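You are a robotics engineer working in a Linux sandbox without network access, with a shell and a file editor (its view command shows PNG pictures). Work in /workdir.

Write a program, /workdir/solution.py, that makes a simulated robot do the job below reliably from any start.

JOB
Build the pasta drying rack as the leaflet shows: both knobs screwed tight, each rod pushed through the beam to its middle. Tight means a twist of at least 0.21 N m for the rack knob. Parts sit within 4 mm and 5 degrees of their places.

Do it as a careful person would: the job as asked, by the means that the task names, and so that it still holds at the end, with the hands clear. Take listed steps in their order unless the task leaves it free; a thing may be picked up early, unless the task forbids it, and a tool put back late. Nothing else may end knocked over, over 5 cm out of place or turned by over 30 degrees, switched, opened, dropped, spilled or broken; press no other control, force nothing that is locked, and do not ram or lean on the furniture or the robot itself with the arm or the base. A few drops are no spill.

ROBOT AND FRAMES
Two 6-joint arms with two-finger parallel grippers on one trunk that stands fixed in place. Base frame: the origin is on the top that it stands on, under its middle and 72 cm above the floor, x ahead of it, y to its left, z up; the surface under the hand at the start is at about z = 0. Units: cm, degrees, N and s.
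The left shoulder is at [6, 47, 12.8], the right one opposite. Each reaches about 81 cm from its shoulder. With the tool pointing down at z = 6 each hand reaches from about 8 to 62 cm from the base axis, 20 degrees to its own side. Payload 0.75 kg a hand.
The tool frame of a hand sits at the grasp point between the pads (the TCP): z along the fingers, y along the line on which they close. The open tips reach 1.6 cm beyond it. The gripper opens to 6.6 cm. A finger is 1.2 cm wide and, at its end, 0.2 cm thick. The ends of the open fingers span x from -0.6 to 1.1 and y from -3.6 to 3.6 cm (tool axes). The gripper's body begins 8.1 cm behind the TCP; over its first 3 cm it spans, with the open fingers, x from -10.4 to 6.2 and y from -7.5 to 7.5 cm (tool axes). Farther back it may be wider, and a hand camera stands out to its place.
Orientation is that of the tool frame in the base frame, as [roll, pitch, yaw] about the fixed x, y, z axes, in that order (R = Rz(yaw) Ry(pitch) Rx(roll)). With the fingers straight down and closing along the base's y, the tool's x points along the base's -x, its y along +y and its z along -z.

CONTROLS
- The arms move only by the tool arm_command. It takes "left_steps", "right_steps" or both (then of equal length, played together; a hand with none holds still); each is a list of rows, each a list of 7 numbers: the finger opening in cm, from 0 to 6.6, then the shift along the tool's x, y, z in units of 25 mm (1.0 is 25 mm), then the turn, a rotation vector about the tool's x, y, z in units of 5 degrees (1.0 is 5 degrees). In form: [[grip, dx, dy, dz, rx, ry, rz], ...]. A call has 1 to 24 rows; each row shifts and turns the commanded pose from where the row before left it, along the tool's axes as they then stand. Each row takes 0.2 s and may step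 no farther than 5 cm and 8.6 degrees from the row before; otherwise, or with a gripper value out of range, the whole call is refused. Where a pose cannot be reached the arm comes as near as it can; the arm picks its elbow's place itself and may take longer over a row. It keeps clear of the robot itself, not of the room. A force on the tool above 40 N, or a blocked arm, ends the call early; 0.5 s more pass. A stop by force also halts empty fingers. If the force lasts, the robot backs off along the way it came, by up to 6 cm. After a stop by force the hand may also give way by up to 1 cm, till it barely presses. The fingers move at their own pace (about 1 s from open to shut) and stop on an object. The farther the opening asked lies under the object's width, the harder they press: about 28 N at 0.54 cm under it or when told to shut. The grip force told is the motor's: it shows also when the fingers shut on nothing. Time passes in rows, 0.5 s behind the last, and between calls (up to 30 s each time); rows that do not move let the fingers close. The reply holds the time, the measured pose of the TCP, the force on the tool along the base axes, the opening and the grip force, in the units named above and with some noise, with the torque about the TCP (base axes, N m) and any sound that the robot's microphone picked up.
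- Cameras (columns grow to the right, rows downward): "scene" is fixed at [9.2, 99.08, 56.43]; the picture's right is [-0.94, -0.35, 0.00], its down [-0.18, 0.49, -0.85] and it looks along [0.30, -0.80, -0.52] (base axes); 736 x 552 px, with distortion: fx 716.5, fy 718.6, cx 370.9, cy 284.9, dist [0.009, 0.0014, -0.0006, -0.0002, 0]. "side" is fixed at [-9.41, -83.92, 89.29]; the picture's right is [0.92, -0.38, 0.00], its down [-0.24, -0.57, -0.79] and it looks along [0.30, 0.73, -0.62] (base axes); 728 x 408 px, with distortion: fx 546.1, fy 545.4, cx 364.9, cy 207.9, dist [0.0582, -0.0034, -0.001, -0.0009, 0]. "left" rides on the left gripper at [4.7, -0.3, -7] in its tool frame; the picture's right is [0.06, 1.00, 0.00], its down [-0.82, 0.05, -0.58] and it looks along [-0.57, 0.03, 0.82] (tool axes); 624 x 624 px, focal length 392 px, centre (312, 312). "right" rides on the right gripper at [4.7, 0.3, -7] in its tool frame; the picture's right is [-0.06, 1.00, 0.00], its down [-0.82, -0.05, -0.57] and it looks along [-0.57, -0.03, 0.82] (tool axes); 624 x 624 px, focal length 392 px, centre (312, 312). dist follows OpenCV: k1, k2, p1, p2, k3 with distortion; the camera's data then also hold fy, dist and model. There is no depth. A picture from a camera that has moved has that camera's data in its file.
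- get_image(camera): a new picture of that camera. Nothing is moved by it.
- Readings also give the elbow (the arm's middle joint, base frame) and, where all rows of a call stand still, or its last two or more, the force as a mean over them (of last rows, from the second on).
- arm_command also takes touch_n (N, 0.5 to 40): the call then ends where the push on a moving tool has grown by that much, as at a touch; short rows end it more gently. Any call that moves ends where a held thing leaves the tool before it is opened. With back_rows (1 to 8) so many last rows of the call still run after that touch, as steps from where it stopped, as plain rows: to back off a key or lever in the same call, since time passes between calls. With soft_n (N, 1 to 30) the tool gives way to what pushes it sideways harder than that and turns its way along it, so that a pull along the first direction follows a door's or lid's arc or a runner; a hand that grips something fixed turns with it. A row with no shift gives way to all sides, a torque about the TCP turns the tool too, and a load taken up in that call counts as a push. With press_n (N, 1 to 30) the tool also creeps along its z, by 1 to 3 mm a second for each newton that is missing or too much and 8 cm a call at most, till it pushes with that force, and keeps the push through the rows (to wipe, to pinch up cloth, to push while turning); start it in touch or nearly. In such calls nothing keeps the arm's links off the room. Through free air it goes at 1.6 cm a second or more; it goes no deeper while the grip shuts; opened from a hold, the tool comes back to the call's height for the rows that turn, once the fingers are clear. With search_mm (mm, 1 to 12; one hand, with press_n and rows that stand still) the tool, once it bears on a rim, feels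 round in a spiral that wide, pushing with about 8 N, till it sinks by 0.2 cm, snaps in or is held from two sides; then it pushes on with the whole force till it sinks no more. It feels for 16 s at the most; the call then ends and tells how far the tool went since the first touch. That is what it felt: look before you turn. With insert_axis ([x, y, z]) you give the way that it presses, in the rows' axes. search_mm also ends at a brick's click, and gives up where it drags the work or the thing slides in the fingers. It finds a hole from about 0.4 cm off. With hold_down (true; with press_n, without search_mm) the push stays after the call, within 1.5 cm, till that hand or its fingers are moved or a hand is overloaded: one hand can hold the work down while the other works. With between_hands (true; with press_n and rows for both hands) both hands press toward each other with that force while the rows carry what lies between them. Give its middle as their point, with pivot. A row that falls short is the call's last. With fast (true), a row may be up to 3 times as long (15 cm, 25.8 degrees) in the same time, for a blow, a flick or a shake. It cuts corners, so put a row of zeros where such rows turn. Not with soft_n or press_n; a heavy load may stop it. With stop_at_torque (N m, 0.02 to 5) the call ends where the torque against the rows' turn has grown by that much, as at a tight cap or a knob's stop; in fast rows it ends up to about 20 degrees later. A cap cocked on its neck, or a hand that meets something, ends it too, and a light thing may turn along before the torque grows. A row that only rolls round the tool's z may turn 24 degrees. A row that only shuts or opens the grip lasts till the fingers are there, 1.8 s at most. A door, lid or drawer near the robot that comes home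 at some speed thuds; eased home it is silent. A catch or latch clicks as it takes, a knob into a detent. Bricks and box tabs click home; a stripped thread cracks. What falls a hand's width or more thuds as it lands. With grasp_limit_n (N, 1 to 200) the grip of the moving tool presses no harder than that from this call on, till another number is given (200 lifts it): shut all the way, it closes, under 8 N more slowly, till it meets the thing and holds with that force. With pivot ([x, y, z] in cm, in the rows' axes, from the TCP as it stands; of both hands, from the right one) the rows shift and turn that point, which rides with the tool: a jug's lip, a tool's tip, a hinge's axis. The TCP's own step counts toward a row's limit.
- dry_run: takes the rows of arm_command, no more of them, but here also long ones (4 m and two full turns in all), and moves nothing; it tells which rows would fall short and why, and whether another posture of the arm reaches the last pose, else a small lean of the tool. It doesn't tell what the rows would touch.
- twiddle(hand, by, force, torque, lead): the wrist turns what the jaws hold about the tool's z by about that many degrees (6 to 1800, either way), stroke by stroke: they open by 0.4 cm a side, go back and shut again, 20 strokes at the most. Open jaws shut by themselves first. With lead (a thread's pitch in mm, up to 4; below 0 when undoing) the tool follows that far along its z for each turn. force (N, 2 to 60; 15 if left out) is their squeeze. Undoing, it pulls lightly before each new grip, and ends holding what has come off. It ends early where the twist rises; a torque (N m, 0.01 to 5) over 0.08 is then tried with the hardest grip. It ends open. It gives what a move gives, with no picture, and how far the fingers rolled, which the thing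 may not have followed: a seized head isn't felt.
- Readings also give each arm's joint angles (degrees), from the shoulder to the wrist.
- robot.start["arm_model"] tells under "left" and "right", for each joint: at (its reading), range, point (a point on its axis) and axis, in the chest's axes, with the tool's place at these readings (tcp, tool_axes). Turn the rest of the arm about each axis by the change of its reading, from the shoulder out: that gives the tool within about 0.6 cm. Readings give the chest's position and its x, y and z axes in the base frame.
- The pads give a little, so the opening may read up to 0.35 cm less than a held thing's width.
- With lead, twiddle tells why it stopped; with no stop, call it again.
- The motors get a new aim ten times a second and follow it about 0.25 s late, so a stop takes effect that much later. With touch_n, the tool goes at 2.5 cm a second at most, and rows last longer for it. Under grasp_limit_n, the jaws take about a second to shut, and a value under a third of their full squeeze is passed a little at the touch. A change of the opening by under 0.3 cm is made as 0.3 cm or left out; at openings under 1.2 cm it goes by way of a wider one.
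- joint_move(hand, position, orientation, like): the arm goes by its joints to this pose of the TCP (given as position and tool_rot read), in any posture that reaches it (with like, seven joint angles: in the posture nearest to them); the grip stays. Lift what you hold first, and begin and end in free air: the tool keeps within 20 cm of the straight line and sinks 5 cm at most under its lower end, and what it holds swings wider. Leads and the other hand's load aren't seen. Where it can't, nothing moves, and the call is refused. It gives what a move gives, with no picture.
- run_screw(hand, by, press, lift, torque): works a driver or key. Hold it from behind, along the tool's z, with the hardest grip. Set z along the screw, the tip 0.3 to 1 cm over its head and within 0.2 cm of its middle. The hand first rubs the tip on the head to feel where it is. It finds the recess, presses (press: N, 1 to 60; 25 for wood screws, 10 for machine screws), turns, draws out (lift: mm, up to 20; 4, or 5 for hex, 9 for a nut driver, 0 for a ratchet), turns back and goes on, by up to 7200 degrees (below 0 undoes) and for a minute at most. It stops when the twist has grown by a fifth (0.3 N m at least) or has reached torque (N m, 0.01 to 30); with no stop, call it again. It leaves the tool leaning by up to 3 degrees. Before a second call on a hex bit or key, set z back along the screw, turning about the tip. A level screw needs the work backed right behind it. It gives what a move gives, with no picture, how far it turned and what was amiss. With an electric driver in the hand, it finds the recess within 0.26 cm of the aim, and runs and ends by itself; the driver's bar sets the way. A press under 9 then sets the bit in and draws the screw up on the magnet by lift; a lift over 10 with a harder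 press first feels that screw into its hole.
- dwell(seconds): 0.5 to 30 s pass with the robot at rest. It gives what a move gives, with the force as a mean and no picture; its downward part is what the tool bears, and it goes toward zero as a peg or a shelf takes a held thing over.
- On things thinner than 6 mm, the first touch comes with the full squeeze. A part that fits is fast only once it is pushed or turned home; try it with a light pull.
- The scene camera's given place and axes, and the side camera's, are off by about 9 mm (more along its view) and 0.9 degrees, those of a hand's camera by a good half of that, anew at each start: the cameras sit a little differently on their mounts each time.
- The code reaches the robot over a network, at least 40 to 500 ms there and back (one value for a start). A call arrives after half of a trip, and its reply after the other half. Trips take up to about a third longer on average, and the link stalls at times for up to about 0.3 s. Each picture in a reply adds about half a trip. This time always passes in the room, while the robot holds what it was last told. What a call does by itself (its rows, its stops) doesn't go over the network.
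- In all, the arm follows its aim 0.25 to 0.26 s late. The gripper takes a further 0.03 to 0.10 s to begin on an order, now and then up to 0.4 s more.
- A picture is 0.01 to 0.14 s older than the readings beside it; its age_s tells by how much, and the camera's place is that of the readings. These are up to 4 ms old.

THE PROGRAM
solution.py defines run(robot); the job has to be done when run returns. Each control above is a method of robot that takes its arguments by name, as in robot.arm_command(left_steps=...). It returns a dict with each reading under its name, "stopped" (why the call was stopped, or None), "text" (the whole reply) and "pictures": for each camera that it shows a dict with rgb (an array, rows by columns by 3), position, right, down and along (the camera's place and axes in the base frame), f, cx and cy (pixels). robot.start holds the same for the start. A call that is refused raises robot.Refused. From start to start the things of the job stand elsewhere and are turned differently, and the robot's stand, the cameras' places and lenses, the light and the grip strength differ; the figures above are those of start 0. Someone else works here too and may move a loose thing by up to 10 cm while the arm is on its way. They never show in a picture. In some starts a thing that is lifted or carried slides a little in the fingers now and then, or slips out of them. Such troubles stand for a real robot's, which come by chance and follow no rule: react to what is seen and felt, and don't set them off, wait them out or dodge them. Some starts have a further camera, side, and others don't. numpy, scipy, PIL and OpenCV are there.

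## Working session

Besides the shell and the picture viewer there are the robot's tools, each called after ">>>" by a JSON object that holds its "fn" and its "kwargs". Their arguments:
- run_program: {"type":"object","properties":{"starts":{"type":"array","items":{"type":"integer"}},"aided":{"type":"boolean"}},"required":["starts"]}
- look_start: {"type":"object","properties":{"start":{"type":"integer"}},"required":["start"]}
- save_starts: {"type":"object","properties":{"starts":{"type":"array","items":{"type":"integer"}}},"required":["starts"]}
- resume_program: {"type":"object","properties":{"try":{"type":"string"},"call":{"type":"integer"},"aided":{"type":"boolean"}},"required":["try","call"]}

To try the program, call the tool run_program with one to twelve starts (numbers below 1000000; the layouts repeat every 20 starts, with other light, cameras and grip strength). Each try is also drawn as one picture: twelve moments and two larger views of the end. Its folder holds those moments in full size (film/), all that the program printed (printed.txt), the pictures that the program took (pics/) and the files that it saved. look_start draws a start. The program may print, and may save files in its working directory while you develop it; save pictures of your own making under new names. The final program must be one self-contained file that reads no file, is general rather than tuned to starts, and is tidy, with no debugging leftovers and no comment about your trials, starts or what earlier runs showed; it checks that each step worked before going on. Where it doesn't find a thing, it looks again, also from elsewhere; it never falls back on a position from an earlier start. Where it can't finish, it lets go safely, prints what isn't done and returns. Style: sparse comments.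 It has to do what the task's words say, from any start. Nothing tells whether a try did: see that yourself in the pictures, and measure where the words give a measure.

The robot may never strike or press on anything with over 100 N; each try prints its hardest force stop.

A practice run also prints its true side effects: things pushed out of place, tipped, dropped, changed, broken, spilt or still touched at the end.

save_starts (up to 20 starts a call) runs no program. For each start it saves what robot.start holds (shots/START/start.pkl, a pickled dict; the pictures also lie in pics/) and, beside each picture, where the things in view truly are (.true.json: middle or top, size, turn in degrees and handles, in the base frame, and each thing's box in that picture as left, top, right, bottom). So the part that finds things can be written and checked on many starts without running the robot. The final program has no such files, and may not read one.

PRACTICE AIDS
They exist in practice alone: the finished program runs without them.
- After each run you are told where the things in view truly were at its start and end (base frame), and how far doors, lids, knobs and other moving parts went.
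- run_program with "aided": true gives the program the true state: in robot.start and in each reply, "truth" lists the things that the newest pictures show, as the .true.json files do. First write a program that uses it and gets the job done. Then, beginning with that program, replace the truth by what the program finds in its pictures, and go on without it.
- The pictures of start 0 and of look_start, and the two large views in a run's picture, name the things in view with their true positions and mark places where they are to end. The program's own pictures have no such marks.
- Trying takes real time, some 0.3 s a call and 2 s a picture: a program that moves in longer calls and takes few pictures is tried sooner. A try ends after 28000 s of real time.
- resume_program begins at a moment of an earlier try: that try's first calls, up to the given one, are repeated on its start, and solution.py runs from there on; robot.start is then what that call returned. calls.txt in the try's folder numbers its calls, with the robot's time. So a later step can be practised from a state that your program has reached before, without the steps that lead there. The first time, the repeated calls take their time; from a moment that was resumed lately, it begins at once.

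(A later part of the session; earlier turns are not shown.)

```bash
cd /workdir; cat src/c_vision.py src/c_zfinding.py
```

```text
# Seeing

# One finger as the hand camera sees it, in the tool's frame with y counted from its pad.
FINGER = np.array([[0.8, 0, 1.65], [-0.2, 0, 1.65], [-2.2, 0.5, -5.5], [-2.2, 0.5, -9],
                   [-2.2, 12, -9], [1.4, 12, -2.4], [1.4, 3.0, -2.4], [0.8, 0.2, 1.65]])


def sample(image, pixels):
    pixels = pixels.astype(np.float32)
    return cv2.remap(image, pixels[..., 0], pixels[..., 1], cv2.INTER_LINEAR)


class View:
    """One picture of a hand camera."""

    def __init__(self, arm, picture):
        self.arm, self.joints, self.rgb = arm, arm.read_joints, picture["rgb"]
        self.tool, self.width, self.pose = arm.tool, arm.width, arm.tool @ arm.mount
        self.focus, self.centre = picture["f"], np.array([picture["cx"], picture["cy"]]) - 0.5
        red, green, blue = cv2.split(cv2.GaussianBlur(self.rgb.astype(np.float32), (0, 0), 0.7))
        self.grey = (red + green + blue) / 3
        self.chroma = (red - blue) / (red + blue + 20)
        self.red = (red - green) / (red + green + 20)
        glare = np.clip((red - 225) / 25, 0, 1)
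        self.wood = np.clip((self.chroma - 0.07) / 0.16 + 0.7 * glare, 0, 1)
        self.warmth, self.blush = red - blue + 25 * glare, red - 2 * green + blue
        self.free = self.clear_of_fingers(arm)

    def clear_of_fingers(self, arm):
        free = np.ones(self.grey.shape, np.uint8)
        for side in (-1, 1):
            corners = self.project(apply(arm.tool, (FINGER + Y * arm.width / 2) * [1, side, 1]))
            cv2.fillPoly(free, [corners.round().astype(np.int32)], 0)
        margin = 9 if arm.calibrated else 41
        return cv2.erode(free, np.ones((margin, margin), np.uint8)).astype(np.float32)

    def pixels(self, P):
        return self.focus * P[..., :2] / np.maximum(P[..., 2:], 0.5) + self.centre

    def project(self, points):
        return self.pixels(apply(inv(self.pose), points))

    def rays(self, pixels):
        flat = (np.asarray(pixels, float) - self.centre) / self.focus
        return unit(np.concatenate([flat, np.ones_like(flat[..., :1])], -1) @ self.pose[:3, :3].T)

    def seek(self, pixels, normals, kinds, reach):
        """Offsets along the normals to the picture's edges; where one was found; where one could be."""
        offsets = np.arange(-reach - 3, reach + 3.01, 0.5)
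        grid = pixels[:, None] + normals[:, None] * offsets[:, None]
        across = normals[:, None, ::-1] * [1, -1]

        def fall(image, span, scale=lambda p: p):
            profile = scale(sum(sample(image, grid + k * across) for k in (-1, 0, 1)) / 3)
            return np.pad(profile[:, :-2 * span] - profile[:, 2 * span:], ((0, 0), (span, span)))

        which = [kinds[:, None] == WOOD, kinds[:, None] == RED]
        coarse = np.select(which, [fall(self.wood, 3), 2.5 * fall(self.red, 3)],
                           1.5 * fall(self.grey, 3, lambda p: np.log(p + 20)))
        fine = np.select(which, [fall(self.warmth, 2), fall(self.blush, 2)], fall(self.grey, 2))
        free = sample(self.free, grid) > 0.99
        free = np.pad(free[:, :-12] & free[:, 6:-6] & free[:, 12:], ((0, 0), (6, 6)))
        rows = np.arange(len(pixels))
        k = np.argmax(coarse * free * np.exp(-0.5 * (offsets / (0.8 * reach)) ** 2), 1)
        open_view = free[:, len(offsets) // 2]
        found = open_view & free[rows, k] & (coarse[rows, k] > 0.2)
        k = np.argmax(np.where(np.abs(np.arange(len(offsets)) - k[:, None]) <= 3, fine, -1e9), 1)
        k = np.clip(k, 1, len(offsets) - 2)
        before, peak, after = (fine[rows, k + d] for d in (-1, 0, 1))
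        found &= (peak > before) & (peak >= after)
        return offsets[k] + 0.25 * (before - after) / np.where(found, before - 2 * peak + after, -1), found, open_view

    def edges_of(self, part, others, reach):
        """The part's outline rows that should show, with the edge points and normals found for them."""
        M = inv(self.pose) @ part.pose
        points, out, shows = contour(part.outline, inv(M)[:3, 3])
        P = apply(M, points)
        shows &= (P[:, 2] > 2) & np.all(np.abs(self.pixels(P) - self.centre) < self.centre - 3, 1)
        for other in others:
            if other is not part:
                behind, against = other.lines_up(self.pose[:3, 3], apply(part.pose, points))
                shows &= ~behind & ~(against & (part.outline[:, 13] == WOOD) & (other.kind != "rod"))
        rows, P, out = part.outline[shows], P[shows], out[shows] @ M[:3, :3].T
        if not len(rows):
            return rows, P[:, :2], P[:, :2], 0
        pixels = self.pixels(P)
        normals = unit(self.pixels(P + 0.01 * rows[:, 3:6] @ M[:3, :3].T) - pixels)[:, ::-1] * [1, -1]
        normals[np.sum((self.pixels(P + 0.01 * out) - pixels) * normals, 1) < 0] *= -1
        offsets, found, open_view = self.seek(pixels, normals, rows[:, 13], reach)
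        return rows[found], (pixels + normals * offsets[:, None])[found], normals[found], open_view.sum()


def misfit(view, part, rows, targets, normals):
    """Distances of the outline from its edge points, and their slopes for a twist of part and camera."""
    M = inv(view.pose) @ part.pose
    points = contour(rows, inv(M)[:3, 3])[0]
    P = apply(M, points)
    depth = np.maximum(P[:, 2:], 0.5)
    slope = view.focus / depth * np.c_[normals, -np.sum(normals * P[:, :2] / depth, 1)]
    local = slope @ M[:3, :3]
    return (np.sum((view.pixels(P) - targets) * normals, 1),
            np.c_[local, np.radians(np.cross(points, local))], -np.c_[slope, np.radians(np.cross(P, slope))])


FIXED = (1e-4,) * 6
STEADY = (0.04,) * 3 + (0.06,) * 3


def spread_about(frame, part, spread):
    """The covariance, in the part's frame, of shifts and turns that are independent in another frame."""
    M = inv(part.pose) @ frame
    carry = np.kron(np.eye(2), M[:3, :3])
    carry[:3, 3:] = np.radians(np.cross(M[:3, 3], M[:3, :3].T).T)
    return carry @ np.diag(np.square(spread)) @ carry.T


class Fit:
    """Moves parts and cameras, each within its spread, till the outlines lie on the pictures' edges."""

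    def __init__(self, views, spreads, others=(), camera=STEADY, reaches=(12, 8, 5, 3, 3)):
        parts = list(spreads)
        things = parts + list(views)
        priors = [thing.pose for thing in things]
        spreads = [spreads[p] for p in parts] + [camera] * len(views)
        weights = block_diag(*[inv(s if np.ndim(s) == 2 else np.diag(np.square(s))) for s in spreads])
        others = list(dict.fromkeys([*parts, *others]))
        members = [(i, member) for i, part in enumerate(parts) for member in others
                   if member is part or member.holder is part and member not in parts]
        for reach in reaches:
            found = [(i, j, member, *view.edges_of(member, others, reach))
                     for i, member in members for j, view in enumerate(views, len(parts))]
            for scale in np.array([0.8, 0.4, 0.25, 0.17]) * reach:
                drift = np.concatenate([untwist(inv(prior) @ thing.pose) for prior, thing in zip(priors, things)])
                hessian, gradient = weights.copy(), weights @ drift
                self.matched, self.expected = {p: [] for p in others}, dict.fromkeys(others, 0)
                for i, j, member, rows, targets, normals, expected in found:
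                    error, *slopes = misfit(things[j], parts[i], placed(inv(parts[i].pose) @ member.pose, rows), targets, normals)
                    slopes, block = np.hstack(slopes), np.r_[6 * i:6 * i + 6, 6 * j:6 * j + 6]
                    weight = 1 / (1 + (error / scale) ** 2) ** 2 / (1 + scale ** 2)
                    hessian[np.ix_(block, block)] += slopes.T @ (slopes * weight[:, None])
                    gradient[block] += slopes.T @ (weight * error)
                    self.matched[member].append(rows[np.abs(error) < 1.0])
                    self.expected[member] += expected
                for thing, x in zip(things, np.linalg.solve(hessian, -gradient).reshape(-1, 6)):
                    thing.pose = thing.pose @ twist(x)
        self.matched = {p: np.vstack(rows) for p, rows in self.matched.items() if rows}
        covariance = inv(hessian)
        self.covariance = {thing: covariance[6 * i:6 * i + 6, 6 * i:6 * i + 6] for i, thing in enumerate(things)}

    def share(self, part):
        return len(self.matched[part]) / max(self.expected[part], 30)

    def doubt(self, part):
        return np.sqrt(np.diag(self.covariance[part]))


# Finding parts: the pictures are laid flat on the table and searched for each part's footprint.

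CELL = 0.25
GROUND = np.stack(np.meshgrid(np.arange(-3, 60, CELL), np.arange(-44, 76, CELL), indexing="ij"), -1)
CORNERS = np.array(list(itertools.product((-1, 1), repeat=3)))
RESTING = {"base": (rot(-90 * Z), 1.3), "beam": (rot(-90 * Z), 1.4), "post": (rot(90 * Y), 1.1),
           "rod": (np.eye(3), 1.7), "knob": (np.eye(3), 1.2)}


def plan_view(views, kind, known):
    """From -0.5 (table) to 0.5 (the part's colour); 0 where the table is hidden."""
    points = np.dstack([GROUND, np.full(GROUND.shape[:2], RESTING[kind][1])])
    total, weights = 0, 1e-12
    for view in views:
        free = view.free.copy()
        for part in known:
            corners = view.project(apply(part.pose, CORNERS * (part.half + 0.25)))
            cv2.fillConvexPoly(free, cv2.convexHull(corners.round().astype(np.int32)), 0)
        sight, pixels = view.pose[:3, 3] - points, view.project(points)
        weight = sight[..., 2] ** 6 / norm(sight, axis=-1) ** 8 * (sample(free, pixels) > 0.99)
        colour = np.clip(view.red * 5 - 0.9, 0, 1) if kind == "knob" else view.wood
        total, weights = total + weight * (sample(colour, pixels) - 0.5), weights + weight
    return (total / weights).astype(np.float32)


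def footprint(kind, yaw):
    length, width, height = np.abs(RESTING[kind][0] @ SIZES[kind])
    gap, count = 0.2 * height + 0.15, int((length / 2 + 3) / CELL)
    cells = np.stack(np.meshgrid(*[np.arange(-count, count + 1) * CELL] * 2, indexing="ij"), -1)
    along, across = np.moveaxis(np.abs(cells @ spin(2, yaw)[:2, :2]), -1, 0) - [[[length / 2]], [[width / 2]]]
    inside = (along < -0.2) & (across < -0.15)
    sides = (along < 0) & (across > gap) & (across < gap + 0.8)
    ends = (across < 0) & (along > gap) & (along < gap + 1.2)
    return (inside / inside.sum() - 0.65 * sides / sides.sum() - 0.35 * ends / ends.sum()).astype(np.float32)


def candidates(views, kind, known):
    """Parts of that kind where the pictures suggest one, the likeliest first."""
    plan = plan_view(views, kind, known)
    yaws = np.arange(-90, 90, 180 if kind == "knob" else 2.5)
    scores = np.array([cv2.filter2D(plan, -1, footprint(kind, yaw), borderType=cv2.BORDER_CONSTANT) for yaw in yaws])
    best, which = scores.max(0), scores.argmax(0)
    R, height = RESTING[kind]
    for _ in range(14):
        cell = np.unravel_index(best.argmax(), best.shape)
        if best[cell] < 0.4:
            return
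        turn = spin(2, yaws[which[cell]] + 180 * (kind in ("base", "beam") and yaws[which[cell]] < 0))
        part = Part(kind, pose(turn @ R, (*GROUND[cell], height)))
        part.score = best[cell]
        best[np.all(np.abs((GROUND - GROUND[cell]) @ turn[:2, :2]) < np.abs(R @ part.half)[:2] + 1.2, -1)] = 0
        yield part
```

```bash
cd /workdir; cat src/d_arm.py src/d_planning.py
```

```text
# Arms

class Arm:
    """One arm. Its poses are true ones: the readings corrected by the joints' biases, found by calibration."""

    def __init__(self, cell, name):
        self.cell, self.name = cell, name
        start = cell.reading
        model, picture = start["arm_model"][name], start["pictures"][name]
        self.used = [0, 1, 3, 4, 5, 6]
        shoulder, elbow, wrist = np.array(model["point"])[[1, 3, 5]]
        self.shoulder = shoulder + start["chest position"]
        self.lengths = norm([elbow - shoulder, wrist - elbow, model["tcp"] - wrist], axis=1)
        self.signs = np.array([model["axis"][0][2], 1, 1] * 2).round()
        self.signs[5] = self.signs[0]
        self.limits = np.array(model["range"])[self.used]
        upper = rot(-Z * self.signs[0] * model["at"][0]) @ (elbow - shoulder)
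        self.crook = np.degrees(np.arctan2(upper[0], upper[2])) - model["at"][1]
        self.bias, self.offset, self.calibrated = np.zeros(6), np.zeros(3), False
        self.refresh()
        self.grip, self.command = min(6.6, self.width), self.tool
        axes = square(np.column_stack([picture["right"], picture["down"], picture["along"]]))
        self.mount = self.given_mount = inv(self.tool) @ pose(axes, picture["position"])
        # A joint comes to rest off its aim by its sag, less its frictional play along the way it moved.
        self.lag = np.c_[[0, 0.6, 0.4, 0, 0.1, 0], [0.2, 0.7, 0.45, 0.25, 0.2, 0.25]]
        self.lag_doubt = np.tile(np.diag([0.5, 0.15]) ** 2, (6, 1, 1))

    def refresh(self):
        """Takes in the readings; joint angles and tool pose together are finer than either."""
        read = {key: self.cell.reading[f"{self.name}_{key}"]
                for key in ("joint angles", "tool_rot", "position", "width", "force", "grasp_force")}
        q = np.array(read["joint angles"])[self.used] * self.signs
        told = pose(Rotation.from_euler("xyz", read["tool_rot"], degrees=True).as_matrix(), read["position"])
        misses = np.array([untwist(M) for M in inv(told) @ self.tool_at(q + np.eye(7, 6, -1) * 0.1, 0)]) * np.repeat([4, 1], 3)
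        slopes = (misses[1:] - misses[0]) / 0.1
        self.read_joints = q - np.linalg.solve(slopes @ slopes.T + np.eye(6), slopes @ misses[0])
        self.joints = self.read_joints + self.bias
        self.tool = self.tool_at(self.joints)
        self.width, self.force, self.squeeze = read["width"], np.array(read["force"]), read["grasp_force"]

    @property
    def pose(self):
        return self.tool

    def links(self, q, offset=None):
        """Elbow, wrist and tool pose, for one posture or an array of them."""
        q = np.moveaxis(np.asarray(q, float), -1, 0)
        plane = spin(2, q[0])
        elbow = self.shoulder + (self.offset if offset is None else offset)
        elbow = elbow + self.lengths[0] * (plane @ spin(1, q[1] + self.crook))[..., 2]
        fore = plane @ spin(1, q[1] + q[2])
        wrist = elbow + self.lengths[1] * fore[..., 2]
        tool = np.zeros(wrist.shape[:-1] + (4, 4))
        tool[..., :3, :3] = fore @ spin(2, q[3]) @ spin(1, q[4]) @ spin(2, q[5])
        tool[..., :3, 3] = wrist + self.lengths[2] * tool[..., :3, 2]
        tool[..., 3, 3] = 1
        return elbow, wrist, tool

    def tool_at(self, q, offset=None):
        return self.links(q, offset)[2]

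    def posture(self, tool, slack=0):
        """The joint angles for a tool pose, elbow up and wrist bent; None where it is out of reach."""
        upper, fore, hand = self.lengths
        wrist = tool[:3, 3] - hand * tool[:3, 2] - self.shoulder - self.offset
        far = norm(wrist)
        if not 12 < far < upper + fore - 0.02:
            return None
        lean = angle(Z, wrist) - np.degrees(np.arccos((upper ** 2 + far ** 2 - fore ** 2) / (2 * upper * far)))
        bend = 180 - np.degrees(np.arccos((upper ** 2 + fore ** 2 - far ** 2) / (2 * upper * fore)))
        R = (spin(2, heading(wrist)) @ spin(1, lean + bend)).T @ tool[:3, :3]
        q = np.array([heading(wrist), lean - self.crook, bend + self.crook,
                      heading(R[:, 2]), angle(Z, R[:, 2]), heading([-R[2, 0], R[2, 1]])])
        return q if self.slack(q) > slack else None

    def slack(self, q):
        """Degrees to spare before a joint limit, or a straight wrist or elbow."""
        q = q - self.bias
        return min(np.min(q - self.limits[:, 0]) - 3, np.min(self.limits[:, 1] - q) - 3, q[..., 4].min() - 14,
                   q[..., 2].min() - self.crook - 12)

    def look(self):
        return View(self, self.cell.picture(self.name))

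    def send(self, rows, **options):
        for first in range(0, len(rows), 24):
            steps = np.round(rows[first:first + 24], 5)
            stopped = self.cell.call("arm_command", **{self.name + "_steps": steps.tolist()}, **options)["stopped"]
            for row in steps:
                self.command = self.command @ twist(row[1:] * np.repeat([2.5, 5], 3))
            if stopped or "press_n" in options:
                self.command = self.tool_at(self.read_joints, 0)
                return stopped
        return None

    def drive(self, path, free=True, rest=0, **options):
        """Through these postures, one a row, with the joints' sag and play allowed for."""
        before = self.joints
        way = np.tanh(np.diff([before, *path], axis=0) * len(path) / 0.04)
        aims = path - self.bias - self.lag[:, 0] + way * self.lag[:, 1]
        rows, last = [], self.command
        for goal in self.tool_at(aims, 0):
            x = untwist(inv(last) @ goal)
            count = int(max(norm(x[:3]) / 4.9, norm(x[3:]) / 8.5)) + 1
            for after in [blend(last, goal, (k + 1) / count) for k in range(count)]:
                rows.append([self.grip, *untwist(inv(last) @ after) / np.repeat([2.5, 5], 3)])
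                last = after
        stopped = self.send(rows + [[self.grip] + [0] * 6] * rest, **options)
        self.lag_doubt += np.diag(np.square([0.02, 0.01] + np.array([0.02, 0.003]) * np.abs(self.joints - before).max()))
        if free and not stopped:
            went = self.joints - ([before] * 5 + list(path))[-6]
            self.learn_lag(self.read_joints - aims[-1], np.where(np.abs(went) > 0.05, np.sign(went), way[-1].round()))
        return stopped

    def learn_lag(self, offsets, ways):
        for j in np.flatnonzero(ways):
            slope, doubt = np.array([1, -ways[j]]), self.lag_doubt[j]
            gain = doubt @ slope / (slope @ doubt @ slope + 0.05 ** 2)
            self.lag[j] += gain * np.clip(offsets[j] - slope @ self.lag[j], -1.5, 1.5)
            doubt -= np.outer(gain, slope @ doubt)
        self.lag[:, 1] = np.clip(self.lag[:, 1], 0.05, 1.5)

    def line(self, goal, speed):
        x = untwist(inv(self.tool) @ goal)
        count = int(max(norm(x[:3]) / speed, norm(x[3:]) / (3 * speed))) + 1
        return [blend(self.tool, goal, (k + 1) / count) for k in range(count)]

    def trace(self, tools, **options):
        path = [self.posture(tool, -7) for tool in tools]
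        if any(q is None for q in path) or np.abs(np.diff([self.joints] + path, axis=0)).max() > 60:
            raise Trouble(f"the {self.name} arm cannot reach {tools[-1][:3, 3].round()}")
        return self.drive(np.array(path), **options)

    def move(self, goal, speed=1.5, **options):
        """Straight to a pose, by at most speed cm a row."""
        return self.trace(self.line(goal, speed), **options)

    def follow(self, path):
        """Along straight lines in joint space."""
        postures = []
        for a, b in zip([self.joints] + path, path):
            ends = self.tool_at(np.linspace(a, b, 9))
            count = int(max(np.abs(b - a).max() / 6, norm(np.diff(ends[:, :3, 3], axis=0), axis=1).sum() / 3)) + 2
            s = np.arange(1, count + 1) / count
            postures += list(a + np.outer(s - 0.1 * np.sin(2 * np.pi * s), b - a))
        return self.drive(np.array(postures))

    def settle(self, goal, point=(0, 0, 0), within=0.08, tries=6):
        """Nudges the hand till a point of the tool's frame is where it would be at the goal."""
        for _ in range(tries):
            if norm(apply(goal, point) - apply(self.tool, point)) < within and norm(untwist(inv(goal) @ self.tool)[3:]) < 0.5:
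                return True
            self.trace(self.line(goal, 0.5), rest=2)
        return False

    def jaws(self, opening, **options):
        self.grip = opening
        self.send([[opening, 0, 0, 0, 0, 0, 0]], **options)
        self.lag_doubt[:, 0, 0] += 0.1 ** 2


def calibrate(arms, sightings, base):
    """Joint biases, camera mounts and the base's place, from where the cameras stood relative to the base."""
    start = base.pose
    spreads = np.r_[20, 20, 40, ([1, 0.6, 0.6, 3, 3, 4] + [0.5, 0.5, 0.8, 0.6, 0.6, 0.6] + [0.1] * 3) * len(arms)]

    def unpack(x):
        return dict(zip(arms, x[3:].reshape(-1, 15))), start @ twist([x[0], x[1], 0, 0, 0, x[2]])

    def residuals(x):
        own, place = unpack(x)
        out = [x / spreads]
        for view, seen, whiten in sightings:
            a = own[view.arm]
            camera = view.arm.tool_at(view.joints + a[:6], a[12:]) @ view.arm.given_mount @ twist(a[6:12])
            out.append(whiten @ untwist(inv(place @ seen) @ camera))
        return np.concatenate(out)

    x = np.concatenate([np.zeros(3)] + [np.r_[arm.bias, untwist(inv(arm.given_mount) @ arm.mount), arm.offset] for arm in arms])
    for _ in range(6):
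        r = residuals(x)
        misses = norm(r[len(x):].reshape(-1, 6), axis=1)
        weight = np.r_[np.ones(len(x)), np.repeat(1 / np.hypot(1, misses / 4), 6)]
        slopes = np.array([residuals(x + step) - r for step in np.eye(len(x)) * 1e-3]).T / 1e-3
        x -= np.linalg.lstsq(slopes * weight[:, None], r * weight)[0]
    own, base.pose = unpack(x)
    for arm, a in own.items():
        arm.bias, arm.mount, arm.offset = a[:6], arm.given_mount @ twist(a[6:12]), a[12:]
        arm.refresh()
    return misses


# Keeping clear. Arms and loads are balls (x, y, z, radius); everything else is boxes.

FINGER_BALLS = np.array([[0.0, 0.1, 1.35, 0.25], [0.6, 0.1, 1.35, 0.25], [-0.2, 0.4, 0.3, 0.4], [0.7, 0.4, 0.3, 0.4],
                         [-0.5, 0.9, -1.3, 0.8], [0.7, 0.9, -1.3, 0.8], [-0.9, 1.6, -3.3, 1.3], [0.8, 1.6, -3.3, 1.3],
                         [-0.9, 2.0, -5.3, 1.5], [0.8, 2.0, -5.3, 1.5]])
HAND_BALLS = np.array([[0, y, -7.4, 1.9] for y in (-6, -3, 0, 3, 6)] +
                      [[0, 0, -10.5, 3.7], [0, 0, -14, 3.4], [0, 0, -17, 3.3],
                       [-8.2, 0, -11.6, 3.1], [-4.8, 0, -11.6, 2.2], [5.0, 0, -7.8, 1.6]])


def box_distance(M, half, balls):
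    d = np.abs(apply(inv(M), balls[..., :3])) - half
    return norm(np.maximum(d, 0), axis=-1) + np.minimum(d.max(-1), 0) - balls[..., 3]


def ball_distance(a, b):
    return (norm(a[..., :, None, :3] - b[..., None, :, :3], axis=-1) - a[..., :, None, 3] - b[..., None, :, 3]).min((-1, -2))


def part_balls(part):
    k = np.argmax(part.half)
    radius = np.sort(part.half)[1] * (1.0 if part.kind in ("rod", "knob") else 1.3)
    reach = part.half[k] - radius
    along = np.linspace(-reach, reach + STUD_LENGTH * (part.kind == "post"), int(reach) + 1)
    return np.c_[np.outer(along, np.eye(3)[k]), np.full(len(along), radius)]


def moved(M, balls):
    centres = np.einsum("...ij,nj->...ni", M[..., :3, :3], balls[:, :3]) + M[..., None, :3, 3]
    return np.concatenate([centres, np.broadcast_to(balls[:, 3:], centres.shape[:-1] + (1,))], -1)


def hand_balls(opening):
    finger = FINGER_BALLS + [0, opening / 2, 0, 0]
    return np.vstack([finger, finger * [1, -1, 1, 1], HAND_BALLS])


def link_balls(a, b):
    centres = a[..., None, :] + np.linspace(0, 1, 7)[:, None] * (b - a)[..., None, :]
    return np.concatenate([centres, np.full(centres.shape[:-1] + (1,), 3.4)], -1)


class Room:
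    """What is known to stand on the table, and ways for the arms between it."""

    def __init__(self, arms):
        self.arms, self.parts, self.fixtures = arms, [], {}
        self.random = np.random.default_rng(0)
        self.fixtures["mast"] = (shift(-2, 0, 30), np.array([6, 4.5, 30]))
        self.set_leaflet(47)
        self.feet = np.array([[*arm.shoulder[:2], z, 8.7] for arm in arms for z in (2, 6, 10)])

    def set_leaflet(self, foot):
        self.fixtures["leaflet"] = (pose(rot(-45 * Y), foot * X) @ shift(-30 * Z), np.array([60, 100, 30]))

    def load(self, arm):
        return [part for part in self.parts if part.holder is arm]

    def balls(self, arm, q, opening=None, skip=()):
        elbow, wrist, tool = arm.links(q)
        hand = [hand_balls(arm.width if opening is None else opening)]
        hand += [moved(part.place, part_balls(part)) for part in self.load(arm) if part not in skip]
        return moved(tool, np.vstack(hand)), link_balls(elbow, wrist), link_balls(arm.shoulder + 0 * elbow, elbow)

    def clearance(self, arm, q, opening=None, skip=(), table=True):
        """The least gap around the arm and its load, for one posture or an array of them."""
        hand, fore, upper = self.balls(arm, q, opening, skip)
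        body = np.concatenate([hand, fore], -2)
        boxes = [box for name, box in self.fixtures.items() if name not in skip]
        boxes += [part.box for part in self.parts if part.holder not in self.arms and part not in skip]
        gaps = [box_distance(M, half, body).min(-1) for M, half in boxes] + [ball_distance(hand, np.concatenate([upper, self.feet + 0 * upper[..., :1, :]], -2))]
        if table:
            gaps.append((body[..., 2] - body[..., 3]).min(-1))
        for other in self.arms:
            if other is not arm and other not in skip:
                gaps.append(ball_distance(body, np.vstack(self.balls(other, other.joints, None, skip))) - 1)
        return np.min(gaps, 0)

    def route(self, arm, goal, skip=(), margin=2.5):
        """Postures that lead to the goal in straight, clear legs."""
        start = arm.joints
        ends = [(q, self.clearance(arm, q, skip=skip)) for q in (start, goal)]

        def clear(a, b):
            qs = np.linspace(a, b, int(np.abs(b - a).max() / 2) + 2)
            need = np.min([gap - 0.3 + 0.1 * np.abs(qs - q).max(1) for q, gap in ends], 0)
            return np.all(self.clearance(arm, qs, skip=skip) > np.minimum(need, margin))

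        if clear(start, goal):
            return [goal]
        trees, best = [[[start]], [[goal]]], []
        for k in range(900):
            spread = np.array([1, 1, 1, 1.5, 1.2, 1.5]) * min(10 + k / 5, 40)
            via = start + self.random.random() * (goal - start) + self.random.normal(size=6) * spread
            if arm.slack(via) < 3 or self.clearance(arm, via, skip=skip) < margin:
                continue
            legs = [next((path + [via] for path in sorted(tree, key=lambda p: norm(p[-1] - via) + 30 * len(p))[:3]
                          if clear(path[-1], via)), None) for tree in trees]
            if all(legs):
                best.append(legs[0] + legs[1][-2::-1])
                if len(best) == 5:
                    break
            else:
                for tree, leg in zip(trees, legs):
                    tree += [leg] if leg else []
        if not best:
            raise Trouble(f"no clear way for the {arm.name} arm")
        return min(best, key=lambda path: norm(np.diff(path, axis=0), axis=1).sum())[1:]

    def fits(self, arm, tool, gap=1.0, opening=None, skip=(), table=True):
        q = arm.posture(tool)
        return q is not None and self.clearance(arm, q, opening, skip, table) > gap

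    def travel(self, arm, tool, skip=()):
        goal = arm.posture(tool)
        if goal is None:
            raise Trouble(f"the {arm.name} arm cannot reach {tool[:3, 3].round()}")
        stopped = arm.follow(self.route(arm, goal, skip))
        if stopped:
            raise Trouble(f"the {arm.name} arm was stopped: {stopped}")

    def viewpoints(self, arm, target, distance, direction, stray):
        """Postures, with their lines of sight, in which the camera sees the target past the fingers."""
        sight = rot(-17 * Y) @ Z
        for k in range(300):
            along = rot(self.random.normal(size=3) * stray * k / 580) @ unit(np.asarray(direction, float))
            R = rot(along * self.random.uniform(-180, 180)) @ swing(sight, along)
            q = arm.posture(pose(R, target - distance * along - R @ arm.mount[:3, 3]), 4)
            if q is not None:
                yield q, along

    def vantage(self, arm, target, distance, direction, stray=50):
        def cost(option):
            return angle(option[1], direction) + 0.06 * norm(option[0] - arm.joints)

        for q, _ in sorted(self.viewpoints(arm, target, distance, direction, stray), key=cost):
            if self.clearance(arm, q) > 3:
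                return arm.tool_at(q)
        raise Trouble(f"the {arm.name} camera finds no place to look from")
```

```bash
cd /workdir; cat src/e_cell.py src/f_job.py dev/lab.py; cat solution.py
```

```text
# The cell: both arms, the room, and what every step needs

LYING = (1e-3, 1, 1, 5, 0.05, 0.05)
ON_TABLE = (1, 1, 0.05, 0.1, 0.1, 5)
WIDE = (20, 12, 8, 5, 3, 3)
HOMES = {"left": pose(DOWN, (24, 56, 30)), "right": pose(DOWN, (26, -26, 24))}


class Cell:
    def __init__(self, robot):
        self.robot, self.reading = robot, robot.start
        self.arms = self.left, self.right = Arm(self, "left"), Arm(self, "right")
        self.room, self.base = Room(self.arms), None

    def call(self, name, **arguments):
        self.reading = getattr(self.robot, name)(**arguments)
        for arm in self.arms:
            arm.refresh()
        return self.reading

    def picture(self, camera):
        return self.robot.get_image(camera=camera)["pictures"][camera]

    def park(self, arm):
        if norm((arm.tool - HOMES[arm.name])[:3, 3]) > 3:
            self.room.travel(arm, HOMES[arm.name])

    def look_from(self, arm, tool):
        self.room.travel(arm, tool)
        self.call("dwell", seconds=0.5)
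        return arm.look()

    def look_at(self, arm, target, distance, direction, stray=50):
        return self.look_from(arm, self.room.vantage(arm, target, distance, direction, stray))

    def fit(self, views, spreads, **options):
        return Fit(views, spreads, self.room.parts, **options)

    def sight_base(self, view):
        """Where the camera stood relative to the base, with the weights of that measurement."""
        start = view.pose
        for base in itertools.chain([self.base] * bool(self.base), candidates([view], "base", [])):
            for reaches in ((24, 16, 10, 6, 3, 3), (10, 6, 3, 3)):
                view.pose = start
                fit = Fit([view], {base: FIXED}, camera=(2, 2, 1.5, 4, 4, 4), reaches=reaches)
                note('  sight', view.arm.name, base is self.base, fit.share(base), len(fit.matched[base]), np.sum(fit.matched[base][:, 13] == SOCKET), fit.doubt(view))
                if fit.share(base) > 0.75 and fit.doubt(view)[3:].max() < 1 and np.sum(fit.matched[base][:, 13] == SOCKET) > 8:
                    self.base = self.base or base
                    covariance = 2 * fit.covariance[view] + np.diag(np.square([0.01] * 3 + [0.02] * 3))
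                    return view, inv(base.pose) @ view.pose, np.linalg.cholesky(inv(covariance)).T
        view.pose = start
        return None

    def calibrate(self):
        """Both arms look at the base from postures far apart."""
        room, sightings = self.room, []
        room.fixtures["clutter"] = (shift(30, 0, 0), np.array([40, 90, 7]))
        self.park(self.right)
        for arm in self.arms:
            seen, direction = [], -Z + 0.5 * Y * (arm is self.right)
            for k in range(14):
                if not seen:
                    target = self.base.pose[:3, 3] if self.base else np.array([33, (22, 6, 38)[k % 3], 0])
                    tool = room.vantage(arm, target, 40 - k, rot(8 * k * (-1) ** k * Y) @ direction)
                else:
                    target = apply(self.base.pose, (-7 if arm is self.right else (-6, 6)[k % 2]) * Y)
                    postures = np.array([q for q, along in room.viewpoints(arm, target, (31, 24, 27)[k % 3], direction, 55)
                                         if angle(along, -Z) < 52])
                    postures = postures[room.clearance(arm, postures) > 4]
                    novelty = norm((postures[:, None] - seen) * [1.5, 1.5, 1.5, 1, 1, 0.4], axis=-1).min(1)
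                    tool = arm.tool_at(postures[np.argsort(novelty)[len(novelty) * 9 // 10]])
                sighting = self.sight_base(self.look_from(arm, tool))
                if sighting:
                    sightings.append(sighting)
                    seen.append(arm.joints)
                    misses = calibrate(self.arms, sightings, self.base)
                    arm.calibrated = len(seen) > 2
                if len(seen) == (8 if arm is self.left else 6):
                    break
            else:
                raise Trouble(f"the {arm.name} camera does not make out the base")
            note(misses, arm.bias, untwist(inv(arm.given_mount) @ arm.mount), arm.offset)
            self.park(arm)
        del room.fixtures["clutter"]
        room.parts.append(self.base)

    def locate(self, view, part):
        """Refines the place of a part that lies on the table; False where it is not there."""
        before = part.pose
        level = pose(None, part.pose[:3, 3])
        fit = self.fit([view], {part: spread_about(level, part, ON_TABLE)}, reaches=WIDE)
        if fit.share(part) > 0.55:
            return True
        part.pose = before
        return False

    def pick(self, arm, part, grasps, opening, width):
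        """Takes a part from the table by the first of its grasps that is clear."""
        def choose():
            for grasp in grasps(part):
                if (self.room.fits(arm, grasp, 0.2, opening, [part], table=False)
                        and self.room.fits(arm, shift(5 * Z) @ grasp, 0.5, opening)):
                    return grasp
            raise Trouble(f"no grip on the {part.kind}")

        arm.jaws(opening)
        view = self.look_at(arm, part.pose[:3, 3], 26, -Z)
        if not self.locate(view, part):
            raise Trouble(f"the {part.kind} is not where it was")
        grasp = choose()
        view = self.look_from(arm, shift(5 * Z) @ grasp)
        if arm.move(shift(0.5 * Z) @ grasp, 0.8):
            raise Trouble(f"something is in the way of the {part.kind}")
        arm.move(grasp, 0.3, rest=1)
        arm.jaws(0)
        if abs(arm.width - width) > 0.3:
            arm.jaws(opening)
            arm.move(shift(5 * Z) @ grasp)
            raise Trouble(f"missed the {part.kind}")
        part.hand_to(arm)

    def in_hand(self, part):
        """Measures how a held part sits between the pads."""
        arm, M = part.holder, part.place
        across = M[:3, np.argmax(np.abs(M[1, :3]))]
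        M = about(Z, swing(across, Y * np.sign(across[1]))) @ M
        part.place = shift(-M[1, 3] * Y) @ M
        spread = spread_about(arm.tool @ shift(Z), part, (0.4, 0.15, 0.4, 0.3, 4, 0.6))
        fit = self.fit([arm.look()], {part: spread}, camera=FIXED)
        return fit

    def let_go(self, part, opening):
        arm = part.holder
        part.hand_to(None)
        arm.jaws(opening)


# The job

class Job(Cell):
    def socket(self, side):
        return self.base.pose @ shift(0, side * SOCKET_Y, 1.3)

    def post_grasps(self, post):
        for lean, yaw in itertools.product((36, 28, 18), (0, 4, -4, 8, -8, 12, -12)):
            along = heading(post.pose[:3, 2]) + yaw
            centre = apply(post.pose, -4 * Z)
            yield pose(rot(along * Z) @ rot(lean * Y) @ rot(180 * Z) @ DOWN, (*centre[:2], 2.1))

    def set_post(self, post, side):
        arm, room, base = self.left, self.room, self.base
        self.pick(arm, post, self.post_grasps, 5.0, 2.13)
        arm.move(shift(8 * Z) @ arm.tool)

        def holding(turn, *foot):
            upright = swing(post.place[:3, 2], Z)
            R = rot(Z * (turn - heading(upright @ post.place[:3, np.argmax(np.abs(post.place[1, :2]))] * np.sign(post.place[1, :2].sum())))) @ upright
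            return self.socket(side) @ pose(rot(turn * Z)) @ shift(*foot) @ shift(0, 0, POST_LENGTH / 2) @ inv(post.place)

        looks = ((-6, -5, 4), (-6, 5, 4), (2.2, 0, 2.5))
        for turn in (-90, 0, 90, 180):
            if all(room.fits(arm, holding(turn, *foot), 0.5, skip=[post]) for foot in looks + ((0, 0, -1.4),)):
                break
        else:
            raise Trouble("no way to the socket")
        room.travel(arm, holding(turn, *looks[0]))
        for attempt in range(6):
            views = []
            for foot in looks:
                arm.move(holding(turn, *foot), rest=2)
                if not views:
                    note("in hand", self.in_hand(post).share(post))
                views.append(arm.look())
            fit = self.fit(views, {base: (0.5, 0.5, 0.2, 0.2, 0.2, 2)}, camera=(0.02,) * 3 + (0.04,) * 3)
            note("base", fit.share(base))
            hover = holding(turn, -0.05, 0, 0.5)
            arm.move(hover, 0.5)
            arm.settle(hover, apply(post.place, -11 * Z), 0.1, 3)
            for z in (0.2, -0.2, -0.5, -0.8, -1.2):
                arm.move(holding(turn, -0.05, 0, z), 0.1, free=z > 0)
                foot = apply(inv(self.socket(side) @ pose(rot(turn * Z))) @ post.pose, -11 * Z)
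                note("foot", foot, arm.force)
                if foot[2] > z + 0.55:
                    break
            if foot[2] < -0.6:
                break
            arm.move(shift(2.5 * Z) @ arm.tool, 0.3, free=False)
        else:
            raise Trouble("the post does not go in")
        self.let_go(post, 3.0)
        post.pose = self.socket(side) @ shift(0, 0, POST_LENGTH / 2 - SOCKET_DEPTH)
        arm.jaws(5.0)
        arm.move(arm.tool @ shift(-5 * Z))
import glob, pickle, os, sys
exec(compile(''.join(open(f).read() for f in sorted(glob.glob('/workdir/src/[a-y]_*.py'))),'/tmp/all.py','exec'))
open('/tmp/all.py','w').write(''.join(open(f).read() for f in sorted(glob.glob('/workdir/src/[a-y]_*.py'))))
np.set_printoptions(suppress=True,linewidth=160,precision=2)
def note(*a): print(*[round(float(x),2) if isinstance(x,(float,np.floating)) else x for x in a])
class Counted:
    def __init__(s,robot,n=0): s.r=robot; s.n=n; s.start=robot.start; s.Refused=robot.Refused; s.last=None
    def __getattr__(s,name):
        def f(**kw):
            out=getattr(s.r,name)(**kw); s.n+=1; s.last=out
            if out.get('stopped'): print('STOPPED',name,out['stopped'][:110])
            return out
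        return f
def checkpoint(job,name):
    job.call('dwell',seconds=0.5); r=job.robot; job.robot=None
    pickle.dump((job,r.n),open(name+'.pkl','wb')); job.robot=r; print('== checkpoint',name,'call',r.n,'t',job.reading['t'])
def restore(robot,path):
    job,n=pickle.load(open('/workdir/runs/'+path+'.pkl','rb')); job.robot=Counted(robot,n); job.reading=robot.start
    for a in job.arms: a.refresh()
    return job
CAM=np.array([4.7,0,-7])
def aimed(target,dist,yaw,pitch,roll=0,off=15):
    R=rot([0,0,yaw])@rot([0,pitch,0])@rot([roll,0,0])@DOWN
    return pose(R,np.array(target)-dist*R@rot(-off*Y)@Z-R@CAM)
def overlay(view,parts,name=None,mask=True):
    im=view.rgb[:,:,::-1].copy()
    if mask: im[cv2.morphologyEx(view.free,cv2.MORPH_GRADIENT,np.ones((2,2)))>0]=(255,0,255)
    for p in parts:
        if p.outline is None: continue
        P,_,ok=contour(p.outline,apply(inv(p.pose),view.pose[:3,3])); W=apply(p.pose,P[ok])
        W=W[apply(inv(view.pose),W)[:,2]>1]
        for u in view.project(W): cv2.circle(im,tuple(int(a) for a in np.clip(u*16,-1e5,1e5)),10,(0,255,0),-1,cv2.LINE_AA,4)
    if name: cv2.imwrite(name,im)
    return im
def truth(r,name): return [t for t in r.get('truth',[]) if name in t['name']]
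def tr(c,*names):
    for n in names:
        for t in truth(c.robot.last,n): print('   truth',t['name'],t['centre'],t['yaw'],t['tilt'],t['foot_top_z'])
def extra(c): return [l for l in c.reading['text'].split('\n') if not l.startswith(('left','right','t:','chest'))]
def rd(c,a,tag=''): print(tag,'tcp',a.tool[:3,3],'F',a.force,'tq',c.reading[a.name+'_wrist_torque'],'w',a.width,a.squeeze,extra(c))
def loadcal(c,f):
    cal,B=pickle.load(open(f,'rb'))
    for a,(b,m,o) in zip(c.arms,cal): a.bias,a.mount,a.offset,a.calibrated=b,m,o,True; a.refresh()
    return Part('base',B)
def from_truth(c,T,off):
    c.posts=[];c.knobs=[];c.rods=[]
    for t in T:
        p=np.array(t['centre'])+off; R=rot(Z*((t['yaw']+180)%180-90)); n=t['name']
        if n=='rack post': c.posts.append(Part('post',pose(R@rot(Y*90),p)@shift(0,0,-1.95)))
        if n=='drilled beam': c.beam=Part('beam',pose(R,p))
        if n=='rack knob': c.knobs.append(Part('knob',pose(None,p)))
        if n=='drying rod': c.rods.append(Part('rod',pose(R,p)))
    c.room.parts=[c.base,c.beam]+c.posts+c.knobs+c.rods
    c.room.fixtures['leaflet']=(pose(rot(-45*Y),[c.beam.pose[0,3]+5,0,0])@shift(0,0,-30),np.array([60,100,30]))
def resync(c,a):
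    T=a.tool_at(a.read_joints,0)
    c.call('joint_move',hand=a.name,position=T[:3,3].round(4).tolist(),orientation=Rotation.from_matrix(T[:3,:3]).as_euler('xyz',degrees=True).round(4).tolist()); a.command=T
def keep(view):
    return dict(arm=view.arm.name,joints=view.joints,pose=view.pose,png=cv2.imencode('.png',view.rgb)[1],width=view.width,tool=view.tool)
class Dummy: pass
def revive(d):
    a=Dummy(); a.name=d['arm']; a.read_joints=d['joints']; a.tool=d['tool']; a.width=d['width']; a.mount=inv(d['tool'])@d['pose']; a.calibrated=d.get('cal',True)
    v=View(a,dict(rgb=cv2.imdecode(d['png'],1),f=392.,cx=312.,cy=312.)); return v
def views_of(run): return [revive(d) for d in pickle.load(open(f'/workdir/runs/{run}/views.pkl','rb'))]
def marked(view,parts,others=(),reach=3):
    im=view.rgb[:,:,::-1].copy()
    im[cv2.morphologyEx(view.free,cv2.MORPH_GRADIENT,np.ones((2,2)))>0]=(255,0,255)
    for p in parts:
        P,_,ok=contour(p.outline,apply(inv(p.pose),view.pose[:3,3])); W=apply(p.pose,P[ok]); W=W[apply(inv(view.pose),W)[:,2]>1]
        for u in view.project(W): cv2.circle(im,tuple(int(a) for a in np.clip(u*16,-1e5,1e5)),12,(255,0,0),-1,cv2.LINE_AA,4)
        rows,t,n=view.edges_of(p,[*parts,*others],reach)[:3]
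        if len(rows):
            e=misfit(view,p,rows,t,n)[0]
            for u,x in zip(t,e): cv2.circle(im,tuple(int(a) for a in u*16),16,(0,255,0) if abs(x)<1 else (0,0,255),-1,cv2.LINE_AA,4)
    return im
import sys,time; sys.path.insert(0,'/workdir/dev')
from lab import *
def run(robot):
    t0=time.time()
    c=Job(Counted(robot)); L,R=c.arms; log=[]
    look=Arm.look
    def logged(a):
        v=look(a); log.append(v); return v
    Arm.look=logged
    try:
        c.calibrate()
        n=len(log)
        for arm,pts in ((L,[(20,50),(22,20),(42,18),(40,50)]),(R,[(34,-6),(32,-24)])):
            for p in pts: c.look_at(arm,np.array([*p,0.]),40,-Z,25)
            c.park(arm)
    finally:
        Arm.look=look; pickle.dump([keep(v) for v in log],open('views.pkl','wb'))
    checkpoint(c,'cal'); print(n,time.time()-t0,time.process_time())
```

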